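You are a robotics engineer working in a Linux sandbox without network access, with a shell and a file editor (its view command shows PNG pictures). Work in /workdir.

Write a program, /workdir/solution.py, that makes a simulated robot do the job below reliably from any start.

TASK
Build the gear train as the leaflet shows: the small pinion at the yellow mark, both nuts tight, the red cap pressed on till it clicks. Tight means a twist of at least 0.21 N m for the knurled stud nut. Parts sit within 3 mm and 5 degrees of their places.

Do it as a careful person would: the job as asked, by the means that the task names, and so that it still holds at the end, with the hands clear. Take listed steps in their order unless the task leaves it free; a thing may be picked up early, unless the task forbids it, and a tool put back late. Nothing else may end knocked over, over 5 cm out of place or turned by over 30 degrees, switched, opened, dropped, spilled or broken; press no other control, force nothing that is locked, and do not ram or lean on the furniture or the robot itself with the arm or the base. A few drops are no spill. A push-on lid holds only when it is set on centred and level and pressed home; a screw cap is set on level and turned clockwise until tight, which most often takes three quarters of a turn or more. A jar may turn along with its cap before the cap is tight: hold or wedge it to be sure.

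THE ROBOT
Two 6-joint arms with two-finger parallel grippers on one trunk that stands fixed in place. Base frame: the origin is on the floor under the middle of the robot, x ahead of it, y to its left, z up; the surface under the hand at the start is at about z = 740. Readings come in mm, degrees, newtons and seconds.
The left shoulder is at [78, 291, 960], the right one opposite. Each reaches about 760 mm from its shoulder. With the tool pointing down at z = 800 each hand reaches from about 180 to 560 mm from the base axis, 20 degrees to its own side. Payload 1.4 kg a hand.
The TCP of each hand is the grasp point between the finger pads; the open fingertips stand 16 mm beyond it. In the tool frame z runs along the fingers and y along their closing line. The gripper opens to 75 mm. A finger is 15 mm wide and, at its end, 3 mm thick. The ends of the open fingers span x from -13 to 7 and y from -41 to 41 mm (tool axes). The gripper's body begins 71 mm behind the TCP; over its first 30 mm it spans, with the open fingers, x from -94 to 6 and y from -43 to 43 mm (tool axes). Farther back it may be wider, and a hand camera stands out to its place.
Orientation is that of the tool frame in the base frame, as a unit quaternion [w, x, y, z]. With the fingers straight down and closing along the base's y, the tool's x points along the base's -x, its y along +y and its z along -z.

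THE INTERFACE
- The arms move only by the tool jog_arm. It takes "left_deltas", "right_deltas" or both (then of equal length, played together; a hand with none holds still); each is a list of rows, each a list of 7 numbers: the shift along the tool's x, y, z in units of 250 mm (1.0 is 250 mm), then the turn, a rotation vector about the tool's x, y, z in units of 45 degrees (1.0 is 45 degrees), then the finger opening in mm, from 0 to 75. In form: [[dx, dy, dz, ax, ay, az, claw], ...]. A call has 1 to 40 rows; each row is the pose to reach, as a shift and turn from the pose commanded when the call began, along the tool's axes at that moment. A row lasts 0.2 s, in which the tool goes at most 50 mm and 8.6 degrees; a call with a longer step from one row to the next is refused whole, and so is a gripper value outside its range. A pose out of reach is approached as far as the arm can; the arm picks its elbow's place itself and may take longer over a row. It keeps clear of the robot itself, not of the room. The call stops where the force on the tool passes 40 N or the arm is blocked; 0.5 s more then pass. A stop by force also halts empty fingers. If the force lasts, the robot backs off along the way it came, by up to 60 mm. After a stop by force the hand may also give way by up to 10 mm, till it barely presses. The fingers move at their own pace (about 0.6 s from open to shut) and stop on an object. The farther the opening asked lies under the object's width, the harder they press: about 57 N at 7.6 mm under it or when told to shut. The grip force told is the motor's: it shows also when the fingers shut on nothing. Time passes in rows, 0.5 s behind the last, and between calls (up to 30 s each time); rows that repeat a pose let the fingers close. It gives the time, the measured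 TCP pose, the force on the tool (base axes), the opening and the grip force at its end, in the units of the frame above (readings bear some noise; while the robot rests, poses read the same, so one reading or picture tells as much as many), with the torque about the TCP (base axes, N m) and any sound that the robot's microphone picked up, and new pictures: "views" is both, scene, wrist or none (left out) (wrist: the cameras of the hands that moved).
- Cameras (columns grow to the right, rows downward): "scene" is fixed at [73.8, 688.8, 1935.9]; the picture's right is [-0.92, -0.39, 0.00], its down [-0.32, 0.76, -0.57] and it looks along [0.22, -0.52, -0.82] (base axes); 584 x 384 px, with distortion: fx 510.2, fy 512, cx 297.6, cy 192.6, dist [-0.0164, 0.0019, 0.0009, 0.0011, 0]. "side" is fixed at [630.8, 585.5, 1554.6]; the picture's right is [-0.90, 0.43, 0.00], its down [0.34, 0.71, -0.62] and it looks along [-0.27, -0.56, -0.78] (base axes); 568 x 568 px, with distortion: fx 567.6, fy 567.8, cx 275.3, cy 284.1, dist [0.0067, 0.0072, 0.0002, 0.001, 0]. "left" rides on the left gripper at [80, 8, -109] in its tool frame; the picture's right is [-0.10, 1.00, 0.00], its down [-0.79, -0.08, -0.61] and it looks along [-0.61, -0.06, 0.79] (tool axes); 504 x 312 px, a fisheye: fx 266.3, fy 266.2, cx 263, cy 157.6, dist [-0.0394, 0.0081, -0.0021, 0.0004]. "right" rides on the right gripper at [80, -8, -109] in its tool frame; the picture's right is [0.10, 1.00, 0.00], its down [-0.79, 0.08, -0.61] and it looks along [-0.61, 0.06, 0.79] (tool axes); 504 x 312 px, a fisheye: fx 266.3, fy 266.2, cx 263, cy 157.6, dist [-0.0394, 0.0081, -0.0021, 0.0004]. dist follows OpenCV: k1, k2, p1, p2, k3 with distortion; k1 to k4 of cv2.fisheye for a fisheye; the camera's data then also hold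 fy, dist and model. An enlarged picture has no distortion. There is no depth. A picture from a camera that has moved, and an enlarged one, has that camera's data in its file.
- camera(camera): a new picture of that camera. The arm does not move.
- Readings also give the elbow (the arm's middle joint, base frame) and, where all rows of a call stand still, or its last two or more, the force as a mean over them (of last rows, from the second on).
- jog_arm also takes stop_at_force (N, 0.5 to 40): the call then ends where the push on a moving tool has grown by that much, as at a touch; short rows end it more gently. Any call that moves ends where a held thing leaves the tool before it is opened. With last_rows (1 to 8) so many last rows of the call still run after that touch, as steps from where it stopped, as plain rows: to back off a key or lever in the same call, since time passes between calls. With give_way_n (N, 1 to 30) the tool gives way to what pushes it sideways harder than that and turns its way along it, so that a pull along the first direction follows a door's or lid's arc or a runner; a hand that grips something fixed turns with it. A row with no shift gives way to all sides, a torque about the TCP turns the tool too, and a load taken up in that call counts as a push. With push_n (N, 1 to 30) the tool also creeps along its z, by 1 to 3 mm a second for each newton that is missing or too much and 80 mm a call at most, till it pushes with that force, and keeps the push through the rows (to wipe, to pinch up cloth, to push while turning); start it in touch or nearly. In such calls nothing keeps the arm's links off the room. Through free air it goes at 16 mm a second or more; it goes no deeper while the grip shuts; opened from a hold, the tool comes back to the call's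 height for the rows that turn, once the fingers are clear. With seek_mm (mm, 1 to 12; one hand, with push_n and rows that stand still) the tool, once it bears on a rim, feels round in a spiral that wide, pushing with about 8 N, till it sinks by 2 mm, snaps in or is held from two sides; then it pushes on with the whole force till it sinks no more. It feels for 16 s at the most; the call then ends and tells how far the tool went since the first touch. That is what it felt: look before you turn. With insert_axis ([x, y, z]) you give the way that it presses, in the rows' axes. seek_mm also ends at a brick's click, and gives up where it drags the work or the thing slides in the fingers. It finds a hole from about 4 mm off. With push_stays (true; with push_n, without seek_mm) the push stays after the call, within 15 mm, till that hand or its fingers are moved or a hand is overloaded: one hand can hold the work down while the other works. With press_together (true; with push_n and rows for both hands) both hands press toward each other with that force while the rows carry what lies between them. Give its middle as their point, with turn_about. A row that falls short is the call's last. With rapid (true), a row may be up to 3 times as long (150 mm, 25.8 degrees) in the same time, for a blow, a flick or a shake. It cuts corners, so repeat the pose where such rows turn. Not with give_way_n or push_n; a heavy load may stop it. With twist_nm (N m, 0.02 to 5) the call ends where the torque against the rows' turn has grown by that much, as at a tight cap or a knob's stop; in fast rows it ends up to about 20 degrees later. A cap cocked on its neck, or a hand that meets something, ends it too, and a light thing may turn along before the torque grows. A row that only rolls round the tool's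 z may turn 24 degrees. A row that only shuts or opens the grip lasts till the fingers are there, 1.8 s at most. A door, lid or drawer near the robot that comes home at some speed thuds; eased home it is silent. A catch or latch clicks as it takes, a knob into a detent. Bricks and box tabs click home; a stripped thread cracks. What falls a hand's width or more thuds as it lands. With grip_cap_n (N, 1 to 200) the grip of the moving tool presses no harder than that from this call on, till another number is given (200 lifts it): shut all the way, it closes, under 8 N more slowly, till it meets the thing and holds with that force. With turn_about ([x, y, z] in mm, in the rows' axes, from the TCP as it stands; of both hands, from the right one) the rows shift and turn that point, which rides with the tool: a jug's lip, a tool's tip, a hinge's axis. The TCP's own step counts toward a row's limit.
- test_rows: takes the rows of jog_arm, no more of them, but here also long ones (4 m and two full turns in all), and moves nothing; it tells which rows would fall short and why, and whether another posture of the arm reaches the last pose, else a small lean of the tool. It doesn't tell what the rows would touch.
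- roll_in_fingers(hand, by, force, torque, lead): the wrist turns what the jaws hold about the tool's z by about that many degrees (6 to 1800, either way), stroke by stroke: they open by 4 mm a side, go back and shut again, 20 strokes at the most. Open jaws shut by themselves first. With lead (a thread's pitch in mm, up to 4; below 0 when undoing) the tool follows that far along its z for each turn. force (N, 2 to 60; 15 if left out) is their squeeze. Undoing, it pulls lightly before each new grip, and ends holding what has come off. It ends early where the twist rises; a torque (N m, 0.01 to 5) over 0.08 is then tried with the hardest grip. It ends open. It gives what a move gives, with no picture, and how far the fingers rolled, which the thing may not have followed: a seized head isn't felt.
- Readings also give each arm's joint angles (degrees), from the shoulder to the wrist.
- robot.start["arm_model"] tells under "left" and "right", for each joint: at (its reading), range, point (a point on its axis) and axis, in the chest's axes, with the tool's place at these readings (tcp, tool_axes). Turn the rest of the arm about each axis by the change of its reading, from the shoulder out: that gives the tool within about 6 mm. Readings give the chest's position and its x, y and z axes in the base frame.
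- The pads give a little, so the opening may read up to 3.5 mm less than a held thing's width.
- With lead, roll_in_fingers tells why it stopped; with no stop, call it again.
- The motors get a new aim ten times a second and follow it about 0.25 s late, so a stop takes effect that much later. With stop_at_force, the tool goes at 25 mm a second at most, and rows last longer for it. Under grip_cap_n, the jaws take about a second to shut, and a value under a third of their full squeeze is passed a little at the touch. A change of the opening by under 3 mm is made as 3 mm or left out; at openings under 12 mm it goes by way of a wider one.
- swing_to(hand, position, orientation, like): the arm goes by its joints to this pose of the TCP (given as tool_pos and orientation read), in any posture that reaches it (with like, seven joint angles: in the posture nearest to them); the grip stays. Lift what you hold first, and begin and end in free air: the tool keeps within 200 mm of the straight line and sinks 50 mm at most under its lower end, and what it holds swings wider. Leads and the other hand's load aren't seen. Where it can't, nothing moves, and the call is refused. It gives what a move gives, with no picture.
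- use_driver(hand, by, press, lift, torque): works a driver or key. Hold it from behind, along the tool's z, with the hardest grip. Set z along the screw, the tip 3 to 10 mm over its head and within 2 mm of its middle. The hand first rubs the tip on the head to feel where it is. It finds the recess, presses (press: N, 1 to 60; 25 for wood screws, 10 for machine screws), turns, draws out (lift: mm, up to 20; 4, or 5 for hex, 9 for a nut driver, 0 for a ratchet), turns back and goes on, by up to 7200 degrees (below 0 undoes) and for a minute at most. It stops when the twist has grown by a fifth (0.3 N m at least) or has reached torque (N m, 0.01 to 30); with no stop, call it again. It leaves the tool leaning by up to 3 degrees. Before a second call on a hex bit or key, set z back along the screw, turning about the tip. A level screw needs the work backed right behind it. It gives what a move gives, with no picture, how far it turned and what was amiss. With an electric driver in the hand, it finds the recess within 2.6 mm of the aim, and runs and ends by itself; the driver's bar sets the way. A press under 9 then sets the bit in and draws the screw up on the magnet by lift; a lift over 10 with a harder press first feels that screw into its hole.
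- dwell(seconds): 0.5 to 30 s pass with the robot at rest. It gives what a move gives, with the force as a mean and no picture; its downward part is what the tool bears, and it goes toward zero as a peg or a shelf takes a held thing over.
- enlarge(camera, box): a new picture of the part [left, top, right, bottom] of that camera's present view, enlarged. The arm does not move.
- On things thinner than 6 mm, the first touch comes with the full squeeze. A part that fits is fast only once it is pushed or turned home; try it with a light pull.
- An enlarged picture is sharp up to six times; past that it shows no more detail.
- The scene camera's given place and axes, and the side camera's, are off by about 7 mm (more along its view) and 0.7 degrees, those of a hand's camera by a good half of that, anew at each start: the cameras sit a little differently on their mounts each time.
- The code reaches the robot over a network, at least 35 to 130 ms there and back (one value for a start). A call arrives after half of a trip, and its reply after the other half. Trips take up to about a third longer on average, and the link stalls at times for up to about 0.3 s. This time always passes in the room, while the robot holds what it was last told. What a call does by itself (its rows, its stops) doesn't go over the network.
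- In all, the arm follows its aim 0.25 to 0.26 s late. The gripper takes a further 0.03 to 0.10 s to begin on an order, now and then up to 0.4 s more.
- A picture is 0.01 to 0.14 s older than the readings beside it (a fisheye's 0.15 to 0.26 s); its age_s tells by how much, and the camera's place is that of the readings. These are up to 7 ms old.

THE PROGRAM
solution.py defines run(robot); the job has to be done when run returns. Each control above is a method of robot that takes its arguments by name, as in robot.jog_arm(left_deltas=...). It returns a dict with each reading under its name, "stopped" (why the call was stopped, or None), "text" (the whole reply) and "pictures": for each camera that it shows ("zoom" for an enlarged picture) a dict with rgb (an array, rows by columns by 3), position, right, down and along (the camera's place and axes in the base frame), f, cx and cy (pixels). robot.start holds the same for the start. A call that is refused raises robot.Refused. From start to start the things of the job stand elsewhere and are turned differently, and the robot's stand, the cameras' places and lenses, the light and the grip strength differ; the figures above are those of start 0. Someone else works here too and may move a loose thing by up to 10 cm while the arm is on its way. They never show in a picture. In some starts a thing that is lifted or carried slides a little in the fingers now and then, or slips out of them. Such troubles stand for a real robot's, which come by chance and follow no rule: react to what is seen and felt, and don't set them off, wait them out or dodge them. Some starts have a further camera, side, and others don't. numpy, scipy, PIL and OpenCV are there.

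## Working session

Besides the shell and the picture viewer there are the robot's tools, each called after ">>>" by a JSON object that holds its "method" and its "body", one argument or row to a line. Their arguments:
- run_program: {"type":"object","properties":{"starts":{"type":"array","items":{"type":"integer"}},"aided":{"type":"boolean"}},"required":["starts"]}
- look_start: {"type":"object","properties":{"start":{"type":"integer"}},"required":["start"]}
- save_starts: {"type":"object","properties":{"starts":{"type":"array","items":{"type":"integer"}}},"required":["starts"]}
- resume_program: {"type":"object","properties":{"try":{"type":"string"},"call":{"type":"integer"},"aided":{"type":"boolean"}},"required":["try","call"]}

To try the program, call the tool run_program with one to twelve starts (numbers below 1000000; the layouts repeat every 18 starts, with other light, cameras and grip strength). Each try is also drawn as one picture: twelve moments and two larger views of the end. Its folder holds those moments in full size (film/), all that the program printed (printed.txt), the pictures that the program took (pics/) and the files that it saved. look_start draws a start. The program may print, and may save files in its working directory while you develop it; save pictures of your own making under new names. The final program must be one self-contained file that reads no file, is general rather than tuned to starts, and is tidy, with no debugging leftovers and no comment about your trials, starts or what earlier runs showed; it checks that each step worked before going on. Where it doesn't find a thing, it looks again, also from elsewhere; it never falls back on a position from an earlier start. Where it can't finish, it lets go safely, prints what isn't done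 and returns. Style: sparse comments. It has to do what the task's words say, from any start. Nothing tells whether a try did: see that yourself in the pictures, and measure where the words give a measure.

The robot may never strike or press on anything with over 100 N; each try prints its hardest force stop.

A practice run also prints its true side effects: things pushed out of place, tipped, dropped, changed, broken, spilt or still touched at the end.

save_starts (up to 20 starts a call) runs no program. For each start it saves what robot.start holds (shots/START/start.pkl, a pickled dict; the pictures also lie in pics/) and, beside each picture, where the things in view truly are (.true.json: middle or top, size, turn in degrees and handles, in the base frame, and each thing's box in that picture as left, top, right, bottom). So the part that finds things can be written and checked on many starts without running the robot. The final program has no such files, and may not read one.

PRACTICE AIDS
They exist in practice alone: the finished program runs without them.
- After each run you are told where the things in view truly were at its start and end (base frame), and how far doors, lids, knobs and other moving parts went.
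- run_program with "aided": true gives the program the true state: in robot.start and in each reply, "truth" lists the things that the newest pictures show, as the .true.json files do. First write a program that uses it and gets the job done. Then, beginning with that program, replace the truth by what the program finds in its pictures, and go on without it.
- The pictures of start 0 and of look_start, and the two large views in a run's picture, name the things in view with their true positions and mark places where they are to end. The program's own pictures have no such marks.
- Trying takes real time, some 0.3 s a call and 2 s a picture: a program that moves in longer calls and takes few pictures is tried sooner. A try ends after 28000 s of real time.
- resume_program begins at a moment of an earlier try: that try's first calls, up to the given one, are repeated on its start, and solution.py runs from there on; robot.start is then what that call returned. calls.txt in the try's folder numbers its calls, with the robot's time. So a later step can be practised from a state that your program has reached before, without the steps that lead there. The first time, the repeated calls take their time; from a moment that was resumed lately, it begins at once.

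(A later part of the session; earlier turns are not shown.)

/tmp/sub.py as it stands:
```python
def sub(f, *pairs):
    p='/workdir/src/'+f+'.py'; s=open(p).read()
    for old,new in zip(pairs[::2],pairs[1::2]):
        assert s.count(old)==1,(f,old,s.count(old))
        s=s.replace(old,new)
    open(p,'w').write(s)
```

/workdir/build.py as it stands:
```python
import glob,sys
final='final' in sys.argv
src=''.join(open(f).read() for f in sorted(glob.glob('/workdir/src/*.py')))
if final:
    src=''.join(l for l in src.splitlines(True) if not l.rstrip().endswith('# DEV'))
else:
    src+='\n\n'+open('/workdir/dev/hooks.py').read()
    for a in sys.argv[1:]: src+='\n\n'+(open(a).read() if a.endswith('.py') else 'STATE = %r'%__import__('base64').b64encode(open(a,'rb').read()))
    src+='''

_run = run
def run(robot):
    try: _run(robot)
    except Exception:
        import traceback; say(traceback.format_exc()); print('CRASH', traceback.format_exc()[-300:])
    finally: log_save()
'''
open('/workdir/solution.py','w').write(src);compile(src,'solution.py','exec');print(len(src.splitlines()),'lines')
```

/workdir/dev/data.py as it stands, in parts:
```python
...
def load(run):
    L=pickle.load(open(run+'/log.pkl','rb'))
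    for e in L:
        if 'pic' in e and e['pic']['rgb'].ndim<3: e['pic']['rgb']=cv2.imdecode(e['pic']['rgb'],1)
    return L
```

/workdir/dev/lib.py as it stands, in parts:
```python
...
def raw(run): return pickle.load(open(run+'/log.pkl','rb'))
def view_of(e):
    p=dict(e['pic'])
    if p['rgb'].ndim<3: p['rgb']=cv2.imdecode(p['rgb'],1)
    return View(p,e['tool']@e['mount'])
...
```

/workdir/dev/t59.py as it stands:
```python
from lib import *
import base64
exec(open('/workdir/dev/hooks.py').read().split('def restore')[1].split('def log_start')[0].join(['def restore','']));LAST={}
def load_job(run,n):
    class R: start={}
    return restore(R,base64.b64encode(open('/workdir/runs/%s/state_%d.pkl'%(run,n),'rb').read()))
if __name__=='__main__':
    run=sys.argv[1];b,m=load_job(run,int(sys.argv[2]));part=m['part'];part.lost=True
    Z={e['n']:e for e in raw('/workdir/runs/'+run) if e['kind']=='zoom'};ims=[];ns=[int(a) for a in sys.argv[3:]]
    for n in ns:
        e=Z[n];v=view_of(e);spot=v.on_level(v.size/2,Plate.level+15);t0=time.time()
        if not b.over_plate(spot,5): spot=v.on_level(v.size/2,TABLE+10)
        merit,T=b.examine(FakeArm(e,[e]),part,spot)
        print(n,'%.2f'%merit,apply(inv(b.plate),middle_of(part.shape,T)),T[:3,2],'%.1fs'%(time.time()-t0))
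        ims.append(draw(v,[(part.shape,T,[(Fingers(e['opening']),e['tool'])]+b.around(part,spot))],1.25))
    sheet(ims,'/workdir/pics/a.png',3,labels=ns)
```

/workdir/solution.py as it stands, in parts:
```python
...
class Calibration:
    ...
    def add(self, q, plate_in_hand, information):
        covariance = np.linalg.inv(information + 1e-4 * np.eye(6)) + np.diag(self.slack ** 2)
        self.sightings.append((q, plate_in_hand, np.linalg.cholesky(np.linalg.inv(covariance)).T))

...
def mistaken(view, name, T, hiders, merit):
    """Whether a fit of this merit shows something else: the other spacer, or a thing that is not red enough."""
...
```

```bash
cd /workdir/dev && python - <<'E'
from sub import sub
sub('e_find','''# ---------------------------------------------------------------- finding parts

''','''# ---------------------------------------------------------------- finding parts

TO_TINT = np.array([[0, 1, 0], [1, -1, -1], [0, 0, 1]])  # log colours to brightness, redness and blueness


''')
E
cd .. && python build.py && cd dev && timeout 500 python t59.py 036_start14 481 2>&1 | tail -3; sed -n 1,20p lib.py; cd .. ; cat src/j_hands.py src/k_job.py
```

```text
2183 lines
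  File "/workdir/dev/sheet.py", line 12, in sheet
    H=max(o.shape[0] for o in out);W=max(o.shape[1] for o in out)
ValueError: max() iterable argument is empty
import sys;sys.path.insert(0,'/workdir/dev')
import glob,time,pickle
for _f in sorted(glob.glob('/workdir/src/*.py')): exec(compile(open(_f).read(),_f,'exec'))
from data import load,RUNS
from sheet import sheet
np.set_printoptions(precision=2,suppress=True,linewidth=170)
def camT(pic):
    M=np.c_[pic['right'],pic['down'],pic['along']];U,_,V=np.linalg.svd(M);return frame(pic['position'],U@V)
def nominal_mount(side):
    M=np.c_[[-0.1*side,1,0],[-0.79,-0.08*side,-0.61],[-0.61,-0.06*side,0.79]];U,_,V=np.linalg.svd(M);return frame([80,8*side,-109],U@V)
def draw(view,items,k=1.,gamma=.7,reach=None,im=None):
    if im is None: im=cv2.resize((255*(view.rgb/255.)**gamma).astype(np.uint8),None,fx=k,fy=k,interpolation=cv2.INTER_CUBIC)
    for shape,T,hiders in items:
        E=seen_edges(view,shape,T,hiders)
        if not len(E): continue
        u,n=in_picture(view,E,T);m,_,good=find_edges(view,E,T,reach or .5);r=np.abs(((u-m)*n).sum(1));sc=view.pixels_per_mm(apply(T,E[:,:3]))
        for p,g,e,s in zip((u+.5)*k-.5,good,r,sc):
            cv2.circle(im,tuple(int(v*16) for v in p),16,(255,0,0) if not g else (0,255,255) if e<max(.9,.25*s) else (255,0,255),-1,cv2.LINE_AA,4)
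    return im
NAME={'bronze gear bush':'bush','small pinion':'pinion','short spacer':'short spacer','long spacer':'long spacer','double gear':'double gear','brass gear':'brass gear','orange tie bar':'tie bar','knurled stud nut':'nut','red dust cap':'cap'}


# ---------------------------------------------------------------- handling parts

SQUEEZE = 45


def stud_top(name, seat):
    """How far above a seat the stud ends."""
    return Plate.studs[1 if name == "tie bar" else round(seat[1, 3] / 52)] - seat[2, 3]


class Handler(Planner):
    """in_hand is the arm, the part and its pose in the tool frame for as long as a part is being carried."""
    in_hand = None

    def see_loose(self, arm, part):
        """Measures where a part lies that is under the hand."""
        view = arm.view(part.middle, part.shape.radius + 28)
        hiders = [arm.fingers] + self.around(part, part.place)
        if lean(part.pose) > 4 * DEG:
            merit, T = fit_tumbled(view, part.name, part.pose, hiders, 10)
            found = merit > 0.65
            log_fit(part.name, T, merit=merit, what="loose")  # DEV
            say("tumbled", part.name, merit, (T - part.pose)[:3, 3], lean(T) / DEG)  # DEV
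        else:
            score, fit = fit_standing(view, part.name, upright(part.pose), hiders, 16)
            T, clear = upright(fit.pose), score > 0.16 and fit.support > 0.65
            found = clear or score > 0.12 and fit.support > 0.45 and looks_like(view, part.name, T)
            log_fit(part.name, fit.pose, score=score, support=fit.support, what="loose")  # DEV
            say("loose", part.name, score, fit.support, (fit.pose - part.pose)[:3, 3], fit.pose[2, 3] - TABLE, tint(view, part.shape, fit.pose)[:3])  # DEV
        if not found:
            part.lost = True
            raise Setback(f"the {part.name} is not where it was seen")
        return T

    def pick(self, part, plan):
        """Takes a loose part; gives its pose in the hand."""
        arm, before = plan.arm, part.pose
        self.attempts.append(plan.pick)
        self.use(arm)
        arm.claw = plan.gap
        tips = apply(plan.pick, PAD_TIP)
        rise = max(30, 10 - headroom(tips[None], self.work_blocks(), 70), TABLE + 53 - tips[2])
        blind = out_of_sight(backed(plan.pick, rise) @ arm.mount, part.place)
        if not (blind and self.face(arm, part.place, 200, slant=0)):
            arm.settle(backed(plan.pick, rise))
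        part.pose = self.see_loose(arm, part)
        swung = frame(part.place, turn(np.cross(before[:3, 2], part.pose[:3, 2])) @ before[:3, :3])
        period = {"tie bar": 180 if part.fallen else 360, "pinion": 22.5, "double gear": 22.5}.get(part.name, 1e-6)
        change = spun(swung, wrap(heading((inv(swung) @ part.pose)[:, 0]), period * DEG)) @ inv(before)
        flipped = before[:3, 2] @ part.pose[:3, 2] < 0
        if flipped or norm(part.place - before[:3, 3]) > 12 or norm(turn_of(change)) > 15 * DEG:
            raise Setback(f"the {part.name} lies otherwise than planned for")
        T = change @ plan.pick
        for allowed in (1.5, 1.9, 2.3):
            if arm.miss(backed(T, rise)) > allowed:
                arm.settle(backed(T, rise))
        arm.step([backed(T, rise * s) for s in (0.9, 0.72, 0.5, 0.3, 0.15, 0.05, 0, 0, 0)])
        say("at grasp", twist(inv(T) @ arm.pose)[3:], arm.force)  # DEV
        part.lost = True
        if norm((arm.pose - T)[:3, 3]) > 9:
            raise Setback(f"the hand does not get down round the {part.name}")
        arm.grip(0, SQUEEZE if part.name != "cap" else 25)
        say("gripped", arm.opening, arm.reply[arm.name + "_grasp_force"], twist(inv(T) @ arm.pose)[3:])  # DEV
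        span = part.kind.span(inv(part.pose) @ T)
        if not min(span, part.kind.width) - 5 < arm.opening < span + 5:
            raise Setback(f"the {part.name} was missed")
        held = inv(arm.pose) @ part.pose
        held[1, 3] = (inv(T) @ part.pose)[1, 3]
        self.in_hand, arm.load, arm.holding = (arm, part, held), part.kind.weight, min(span, part.kind.width)
        return held

    def check_hold(self, arm, kind):
        if arm.empty:
            raise Setback(f"the {kind.name} slipped out of the hand")

    def carry(self, arm, part, held, goal):
        """Takes the held part to just over a tool pose, no higher than is needed to clear things on the way."""
        points = np.vstack([apply(held, part.shape.skin), hand_points(arm.side, arm.opening)])
        blocks = [PLATFORM] + self.work_blocks(part)
        poses = arm.track([arm.pose, *arm.detour(arm.pose, goal, points), goal])
        places = np.array([T[:3, 3] for T in poses])
        z = places[:, 2] + [24 - headroom(apply(T, points), blocks, 14) for T in poses]
        z[[0, -1]] = np.maximum(z, places[:, 2])[[0, -1]]
        way = np.r_[0, np.cumsum(norm(np.diff(places[:, :2], axis=0)))]
        z = (z - np.abs(way[:, None] - way)).max(1)
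        z = np.minimum(np.maximum.accumulate(z), np.maximum.accumulate(z[::-1])[::-1])
        path = [arm.aim(V) for T, h in zip(poses, z) for V in [raised(T, h - T[2, 3])] if arm.reaches(V)]
        if len(path) < 2:
            raise Setback("there is no way to carry the " + part.name)
        arm.follow(arm.route(path[:1]) + arm.pace(path))
        self.check_hold(arm, part.kind)

    def let_go(self, arm, rise=45):
        """Relaxes, opens the fingers and draws back."""
        here, commanded = arm.pose, arm.calibration.true_pose(inverse(arm.side, arm.command) - arm.lag)
        self.in_hand, arm.load = None, 0.0
        arm.step([blend(commanded, here, s) for s in (0.3, 0.6, 0.85, 1, 1)])
        arm.grip(min(arm.opening + 13, 75))
        retreats = (backed(here, h) for h in range(rise, 0, -5))
        arm.go(next((V for V in retreats if arm.reaches(V, -DEG)), here), speed=0.5)

    def set_down(self, arm, part, held, place):
        self.carry(arm, part, held, place)
        arm.settle(raised(place, 20))
        arm.step([raised(place, h) for h in (17, 13, 9, 5, 2, -1, -4, -4)])
        part.pose = arm.pose @ held
        self.let_go(arm, 55)
        part.lost = lean(part.pose) > 4 * DEG

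    def see_held(self, arm, part, held):
        """Measures anew how the part lies in the hand; gives that pose and the picture."""
        shape, guess, tool = part.shape, arm.pose @ held, arm.pose
        view = arm.view(apply(guess, UP * (shape.height / 2 - 4)), max(shape.radius, shape.height / 2) + 14)
        hiders, spins, best = [arm.fingers], wrap(turns(shape), shape.pitch or 1), (0.0, held)
        for reach, shifts, tips in ((8, (-2, 0, 2), (0,)), (14, (-8, -4, 0, 4, 8), range(-24, 25, 6))):
            poses = [spun(tool @ frame(UP * d, rot(1, t * DEG)) @ held, a) for a in spins for d in shifts for t in tips]
            score, T, shift = sweep(view, shape, poses, reach, hiders)
            T = slide(view, T, shift, view.camera[:3, 2], UP * shape.height * 0.6)
            axes = Rotation.from_matrix(np.c_[np.cross(tool[:3, 1], T[:3, 2]), tool[:3, 1], T[:3, 2]]).as_matrix()
            sigma = [0.7, 2.5, 8 if shape.pitch else 1.5 if shape.period else 0.01, 4, 2, 4]
            fit = Fit([view], shape, T, sigma, [2, 1.2, 0.8, 0.5, 0.4], hiders, frame(middle_of(shape, T), axes))
            new = inv(tool) @ fit.pose
            log_fit(part.name, fit.pose, score=score, support=fit.support, what="held")  # DEV
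            say("held", part.name, score, fit.support, (new - held)[:3, 3], turn_of(new @ inv(held)) / DEG, arm.opening)  # DEV
            if score > 0.1 and fit.support > best[0]:
                best = fit.support, new
            if best[0] > 0.8:
                break
        if best[0] < 0.5:
            raise Setback(f"the {part.name} does not lie in the hand as it should")
        self.in_hand = arm, part, best[1]
        return best[1], view

    def see_plate(self, arm, guess, hiders=(), close=()):
        """The plate's pose as this hand sees it from here."""
        view = arm.view(apply(guess, UP * 10), 135)
        fit = fit_plate([view, *close], guess, self.fitted, [arm.fingers, *hiders], arm.pose, 8)
        log_fit("plate", fit.pose, back=1 + len(close), support=fit.support)  # DEV
        say("plate", fit.support, fit.count, (fit.pose - guess)[:3, 3], turn_of(fit.pose @ inv(guess)) / DEG)  # DEV
        if fit.support < 0.45 or fit.count < 60:
            self.plate_lost = True
            raise Setback("the plate is not where it was seen")
        return fit.pose

    def line_up(self, arm, part, held, seat, hover):
        """Brings the held part to hover over its seat; gives the plate as this hand sees it, the seat and the hold."""
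        plate = self.plate
        for attempt in range(6):
            target = plate @ raised(seat, hover) @ inv(held)
            arm.settle(target)
            self.check_hold(arm, part.kind)
            before, (held, close) = held, self.see_held(arm, part, held)
            if part.name != "tie bar":
                seat = spun(seat, heading((inv(before) @ held)[:, 0]))
            plate = self.see_plate(arm, plate, [(part.shape, arm.pose @ held)], [close])
            off = inv(plate @ seat) @ arm.pose @ held
            say("off", off[:3, 3] - UP * hover, off[:2, 2] / DEG, heading(off[:, 0]) / DEG, "miss", twist(inv(target) @ arm.pose)[3:], arm.lag / DEG)  # DEV
            error = norm(off[:2, 3]) + (52 * abs(heading(off[:, 0])) if part.name == "tie bar" else 0)
            if error < 0.6 + 0.2 * attempt and lean(off) < 1.5 * DEG:
                break
        return plate, seat, held

    def height(self, arm, seat, held):
        off = inv(seat) @ arm.pose @ held
        say("   at", off[:3, 3], off[:2, 2] / DEG, arm.force)  # DEV
        return off[2, 3]

    def wriggle(self, arm, seat, held, height):
        """Rubs a part that is held up to and fro across its stud, under a light push, and turns it a little."""
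        t = np.linspace(0, 1, 39)
        side = 3.5 * np.sin(6 * np.pi * t) * np.interp(t, [0, 0.3, 1], [0.4, 1, 1])
        pushes = np.c_[side * np.cos(np.pi * t), side * np.sin(np.pi * t), -2.5 + 0 * t]
        arm.step([spun(raised(seat, height), a) @ inv(held) for a in 5 * DEG * np.sin(4 * np.pi * t)], pushes)

    def slide_on(self, arm, seat, held, ledges, end):
        """Lowers the held part past the heights at which it may catch, down to end; tells whether it got there."""
        last = self.height(arm, seat, held)
        for aim, limit in [(h - 9, h - 4) for h in ledges if h - 4 > end + 2] + [(end - 6, end + 1.9)]:
            heights = np.linspace(last, aim, 2 + int(abs(last - aim) / 4))[1:]
            arm.step([raised(seat, h) @ inv(held) for h in [*heights, aim]])
            last, now = aim, self.height(arm, seat, held)
            if now > limit:
                say("WRIGGLE", aim)  # DEV
                self.wriggle(arm, seat, held, now)
                arm.step([raised(seat, aim) @ inv(held)] * 2)
                if self.height(arm, seat, held) > limit:
                    return False
        return True

    def see_seated(self, arm, part, plate, seat):
        """Looks whether a part that is not held is on its stud, and how high."""
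        shape, top = part.shape, stud_top(part.name, seat)
        view = arm.view(apply(plate @ seat, UP * (shape.height + top / 2) / 2), max(shape.radius, top / 2) + 22)
        plate = self.see_plate(arm, plate, [(shape, plate @ seat)], [view])
        score, fit = fit_on_stud(view, part.name, plate @ seat, [arm.fingers, (Plate(self.fitted), plate)], top)
        off = inv(plate @ seat) @ fit.pose
        log_fit(part.name, fit.pose, back=2, score=score, support=fit.support, what="seated")  # DEV
        say("SEATED", part.name, score, fit.support, off[:3, 3], off[:2, 2] / DEG, heading(off[:, 0]) / DEG, tint(view, shape, fit.pose)[:3])  # DEV
        part.lost = score < 0.14 or fit.support < 0.64 or norm(off[:2, 3]) > 3.5
        part.rise = None if part.lost else off[2, 3]
        if not part.lost:
            part.pose = upright(self.plate @ seat @ off)


# ---------------------------------------------------------------- the job

THREAD, PITCH, TIGHT = 9.0, 1.5, 0.32


class GiveUp(Exception):
    pass


def arc(start, end, step=6.5):
    return np.linspace(start, end, 1 + int(np.ceil(abs(end - start) / (step * DEG))))[1:]


class Job(Handler):
    searches = dead_ends = 0

    def screw_down(self, arm, seat, held, height):
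        """Turns a nut clockwise, stroke by stroke, till it has twice resisted the tightening torque."""
        def tool(angle):
            return spun(raised(seat, max(height, 0) + 1), angle) @ inv(held)

        arm.lag, resisted = arm.lag - APPROACH * FRICTION, 0
        angle, gap = 0.0, KINDS["nut"].width + 13
        for stroke in range(int(height / PITCH * np.pi / STROKE) + 14):
            arm.grip(gap)
            arm.resync()
            for start, allowed in zip([angle] + [STROKE - 15 * DEG] * 3, (2.5, 3, 4, 6)):
                way = np.r_[arc(angle, start), arc(start, STROKE), STROKE, STROKE]
                arm.step([tool(a) for a in way])
                angle = STROKE
                arm.learn(tool(STROKE), 0.7)
                say("   return", twist(inv(tool(STROKE)) @ arm.pose)[3:], arm.miss(tool(STROKE)))  # DEV
                if arm.miss(tool(STROKE)) < allowed:
                    break
            else:
                raise Setback("the hand does not settle round the nut")
            arm.grip(0, SQUEEZE)
            self.check_hold(arm, KINDS["nut"])
            way = np.r_[arc(STROKE, -STROKE, 2 if resisted else 6.5), -STROKE, -STROKE]
            push = 3 * (height > THREAD - 1.5) * np.r_[np.ones(len(way) - 2), 0.4, 0]
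            try:
                arm.step([tool(a) for a in way], np.outer(push, -UP), twist_nm=TIGHT)
                resisted = 0
            except Setback:
                if "torque grew" not in str(arm.reply["stopped"]):
                    raise
                resisted += 1
            off = inv(seat) @ arm.pose @ held
            say("   stroke", stroke, height, off[:3, 3], heading(off[:, 0]) / DEG, arm.torque, arm.force, arm.opening)  # DEV
            angle = heading(off[:, 0])
            height -= PITCH * (STROKE - angle) / (2 * np.pi)
            if resisted == 2:
                return
        raise Setback("the nut does not get tight")

    def press_home(self, arm, seat, held):
        here, last = raised(seat, self.height(arm, seat, held)) @ inv(held), 0
        for force in (4, 8, 11, 14, 17, 20, 24, 28):
            if not arm.clicked:
                arm.step([here] * 5, np.outer(np.minimum(np.linspace(last, 2 * force - last, 6)[1:], force), -UP))
                last = force
                say("cap", force, self.height(arm, seat, held))  # DEV
        arm.step([here] * 5, np.outer(np.linspace(last, 0, 5), -UP))
        if not arm.clicked:
            raise Setback("the cap did not click")

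    def put_on(self, arm, part, held, seat):
        """Slides the held part onto its stud; gives the plate as this hand sees it, the seat and the hold."""
        top, z = stud_top(part.name, seat), seat[2, 3]
        ledges = {"bush": [top], "tie bar": [top], "double gear": [42 - z, 16 - z],
                  "nut": [], "cap": []}.get(part.name, [42 - z])
        end = {"nut": THREAD, "cap": 5}.get(part.name, 0)
        if part.rise is None:
            self.carry(arm, part, held, self.plate @ raised(seat, top + 5) @ inv(held))
        for attempt in range(5):
            if part.rise is None:
                plate, seat, held = self.line_up(arm, part, held, seat, top + 5)
            else:
                plate = raised(part.pose, -part.rise) @ inv(seat)
            if part.rise is not None and part.rise < end + 1.5 or self.slide_on(arm, plate @ seat, held, ledges, end):
                return plate, seat, held
            part.rise = None
            arm.go(plate @ raised(seat, top + 12) @ inv(held), speed=0.4)
            seat = spun(seat, 0.37 * part.shape.pitch)
        raise Setback(f"the {part.name} would not go onto its stud")

    def mount(self, part, plan, seat):
        """Takes a part, slides it onto its stud, fastens it where that is asked for, lets go and looks."""
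        arm, held = plan.arm, self.pick(part, plan)
        if part.name != "tie bar":
            seat = frame(seat[:3, 3], upright(inv(self.plate) @ plan.place @ held)[:3, :3])
        arm.clicked, lag = False, arm.lag
        plate, seat, held = self.put_on(arm, part, held, seat)
        self.in_hand, part.pose = None, plate @ seat
        checkpoint(self, part=part, arm=arm, plate=plate, seat=seat, held=held)  # DEV
        try:
            if part.name == "nut":
                self.screw_down(arm, plate @ seat, held, THREAD if part.rise is None else part.rise)
            if part.name == "cap":
                self.press_home(arm, plate @ seat, held)
            part.fastened = True
            self.let_go(arm)
        finally:
            arm.lag = lag
        self.see_seated(arm, part, plate, seat)
        part.lost = not part.seated

    def recover(self):
        """After a setback: puts down what is still held, opens both hands and lifts them clear."""
        if self.in_hand:
            (arm, part, held), self.in_hand = self.in_hand, None
            part.pose, part.rise = arm.pose @ held, None
            if not arm.empty and "left the tool" not in str(arm.reply["stopped"]):
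                hold = Plan(0, arm, arm.pose)
                options = [o for spot in self.free_spots(part)[:12] for o in self.setting_down(part, hold, spot)]
                if options:
                    self.set_down(arm, part, held, min(options, key=lambda o: o[0].cost + lean(o[1]) / DEG)[0].place)
            else:
                part.pose = frame([*part.place[:2], TABLE])
        for arm in self.arms:
            arm.load = 0.0
            if arm.claw < 10:
                arm.grip(min(max(arm.opening + 13, 40), 75))
            if arm.overhead(arm.pose):
                arm.go(*arm.overhead(arm.pose), speed=0.6)

    def locate(self, part, seat):
        """Finds a part that has got lost: on its stud, if it was near that, or else anywhere."""
        spot = (self.plate @ seat)[:3, 3] + UP * 15
        if norm((part.place - spot)[:2]) < 90:
            for arm in self.arms_for(spot):
                if part.lost and self.face(arm, spot, 190, 0, 20):
                    self.see_seated(arm, part, self.plate, seat)
        if part.lost:
            part.fastened = False
            if not self.find_again(part, 40 * (self.dead_ends - self.searches)):
                self.searches += 1
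                if self.searches > 1:
                    raise GiveUp(f"the {part.name} is nowhere to be seen")
                self.survey()

    def advance(self, name, seat):
        """Does the next thing that is needed to get a part onto its seat; tells whether one is there."""
        if self.plate_lost:
            self.find_plate_again()
        parts = [p for p in self.loose if p.name == name]
        for part in parts:
            if part.lost:
                self.locate(part, seat)
                return False
        parts = [p for p in parts if p.rise is not None] or [p for p in parts if self.over_plate(p.middle, 0)] or parts
        part = parts[0]
        if part.seated and (part.fastened or name not in ("nut", "cap")):
            self.loose.remove(part)
            part.pose = frame(seat[:3, 3], (inv(self.plate) @ part.pose)[:3, :3])
            self.fitted.append(part)
            return True
        plan, part = min(((self.plan(p, seat), p) for p in parts), key=lambda option: option[0].cost)
        if plan.cost < np.inf:
            say("PLAN", name, plan.cost, plan.arm.name, plan.gap, np.degrees(plan.arm.calibration.joints(plan.pick)), np.degrees(plan.arm.calibration.joints(plan.place)))  # DEV
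            self.mount(part, plan, seat)
            return False
        plan = self.staging(part, seat)
        if plan.cost == np.inf:
            part, plan = self.making_room(part)
        if plan.cost == np.inf:
            checkpoint(self, part=part)  # DEV
            part.lost, self.dead_ends = True, self.dead_ends + 1
            raise (GiveUp if self.dead_ends > 2 else Setback)(f"there is no way to take the {name}")
        say("STAGE", part.name, plan.cost, plan.arm.name, plan.gap, plan.place[:3, 3], lean(part.pose) / DEG, lean(plan.place @ inv(plan.pick) @ part.pose) / DEG)  # DEV
        self.set_down(plan.arm, part, self.pick(part, plan), plan.place)
        return False

    def persist(self, what, action, tries):
        """Repeats an action till it reports success, recovering from setbacks on the way."""
        upset = False
        for _ in range(tries):
            try:
                if upset:
                    self.recover()
                upset = False
                if action():
                    return
            except Setback as setback:
                upset = True
                say("SETBACK", setback)  # DEV
                print(f"{what}: {str(setback)[:70]}")
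        raise GiveUp(f"{what} did not work out")

    def assemble(self):
        self.persist("finding the cameras", self.find_cameras, 3)
        self.persist("finding the plate", self.find_plate, 3)
        self.persist("calibrating the arms", self.calibrate_arms, 3)
        self.find_leaflet()
        shifts = [-40, 40, 0]
        self.persist("finding the parts", lambda: not shifts or self.survey(shifts.pop()), 5)
        for name, stud, z in STEPS:
            seat, self.searches, self.dead_ends = frame([0, 52 * stud, z], rot(2, -90 * DEG)), 0, 0
            self.persist(f"fitting the {name}", lambda: self.advance(name, seat), 24)

    def withdraw(self):
        self.recover()
        for arm in self.arms:
            self.park(arm)
        return True


def run(robot):
    job = Job(robot)
    log_start(robot)  # DEV
    try:
        job.assemble()
        print("The gear train is built.")
    except GiveUp as reason:
        print(f"Stopped: {reason}. Not fitted: {', '.join(name for name, _, _ in STEPS[len(job.fitted):])}.")
    finally:
        try:
            job.persist("clearing the hands", job.withdraw, 4)
        except GiveUp as reason:
            print(f"Stopped: {reason}.")
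```

```bash
cd /workdir/dev && cat > t68.py <<'E'
from t59 import *
b,m=load_job('036_start14',481);part=m['part'];part.lost=True
Z={e['n']:e for e in raw('/workdir/runs/040_start14') if e['kind']=='zoom'}
for n in (231,250,273,288,303):
    e=Z[n];v=view_of(e)
    for name,T,mm in e['fits']:
        print(n,name,'%.2f'%mm['merit'],mistaken(v,name,T,[],mm['merit']))
import pickle
R=pickle.load(open('t67.pkl','rb'))
for kind in ('nut','cap','bush','tie bar','pinion'):
    T=[r for r in R if r[2]==kind and r[4]<11][:3]
    for r in T:
        run=glob.glob('/workdir/runs/*'+r[0].split('/')[-1])[0]
        e=[e for e in raw(run) if e['kind']=='zoom' and e['n']==r[1]][0]
        for name,T,mm in e['fits']: print('true',name,mistaken(view_of(e),name,T,[],mm['merit']))
E
timeout 550 python t68.py; cd ..; python build.py final; awk 'length>120' solution.py; grep -n "DEV\|say(\|log_\|checkpoint\|scene_of" solution.py; python -m pyflakes solution.py 2>&1 | head; cp solution.py dev/final_v2.py
```

```text
231 nut 0.74 True
250 nut 0.75 True
273 nut 0.82 True
288 nut 0.84 True
303 nut 0.80 True
true nut False
true nut False
true nut False
true cap False
true cap False
true cap False
true bush False
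true bush False
true bush False
true tie bar False
true tie bar False
true tie bar False
true pinion False
true pinion False
true pinion False
2082 lines
python3.13: No module named pyflakes
```

```bash
cd /workdir && python - <<'E'
import ast,builtins
s=open('solution.py').read();t=ast.parse(s)
defs=set(dir(builtins));uses={}
for n in ast.walk(t):
    if isinstance(n,(ast.FunctionDef,ast.ClassDef)): defs.add(n.name)
    elif isinstance(n,ast.arg): defs.add(n.arg)
    elif isinstance(n,ast.alias): defs.add((n.asname or n.name).split('.')[0])
    elif isinstance(n,ast.ExceptHandler) and n.name: defs.add(n.name)
    elif isinstance(n,ast.Name):
        if isinstance(n.ctx,ast.Store): defs.add(n.id)
        else: uses[n.id]=1
    if isinstance(n,ast.Attribute): uses['.'+n.attr]=1
print('undefined',[u for u in uses if u[0]!='.' and u not in defs])
fn=[n.name for n in ast.walk(t) if isinstance(n,(ast.FunctionDef,ast.ClassDef))]
print('unused',[f for f in fn if f not in uses and '.'+f not in uses and not f.startswith('__')])
top=[x.id for n in t.body if isinstance(n,ast.Assign) for y in n.targets for x in ast.walk(y) if isinstance(x,ast.Name)]
print('unused consts',[c for c in top if c not in uses])
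E
sed -n 1,30p solution.py; grep -n "open(\|pickle\|truth" solution.py
```

```text
undefined []
unused ['run']
unused consts []
"""Assembles the feed gear train, guided by the two wrist cameras."""
import re
from collections import namedtuple
from copy import copy
from functools import partial
from itertools import product

import cv2
import numpy as np
from scipy.spatial.transform import Rotation

TABLE = 740.0
UP = np.array([0.0, 0.0, 1.0])
DEG = np.pi / 180


# ---------------------------------------------------------------- geometry

def norm(v):
    return np.linalg.norm(v, axis=-1)


def unit(v):
    return v / (np.linalg.norm(v, axis=-1, keepdims=True) + 1e-12)


def turn(vector):
    return cv2.Rodrigues(np.array(vector, float))[0]
```

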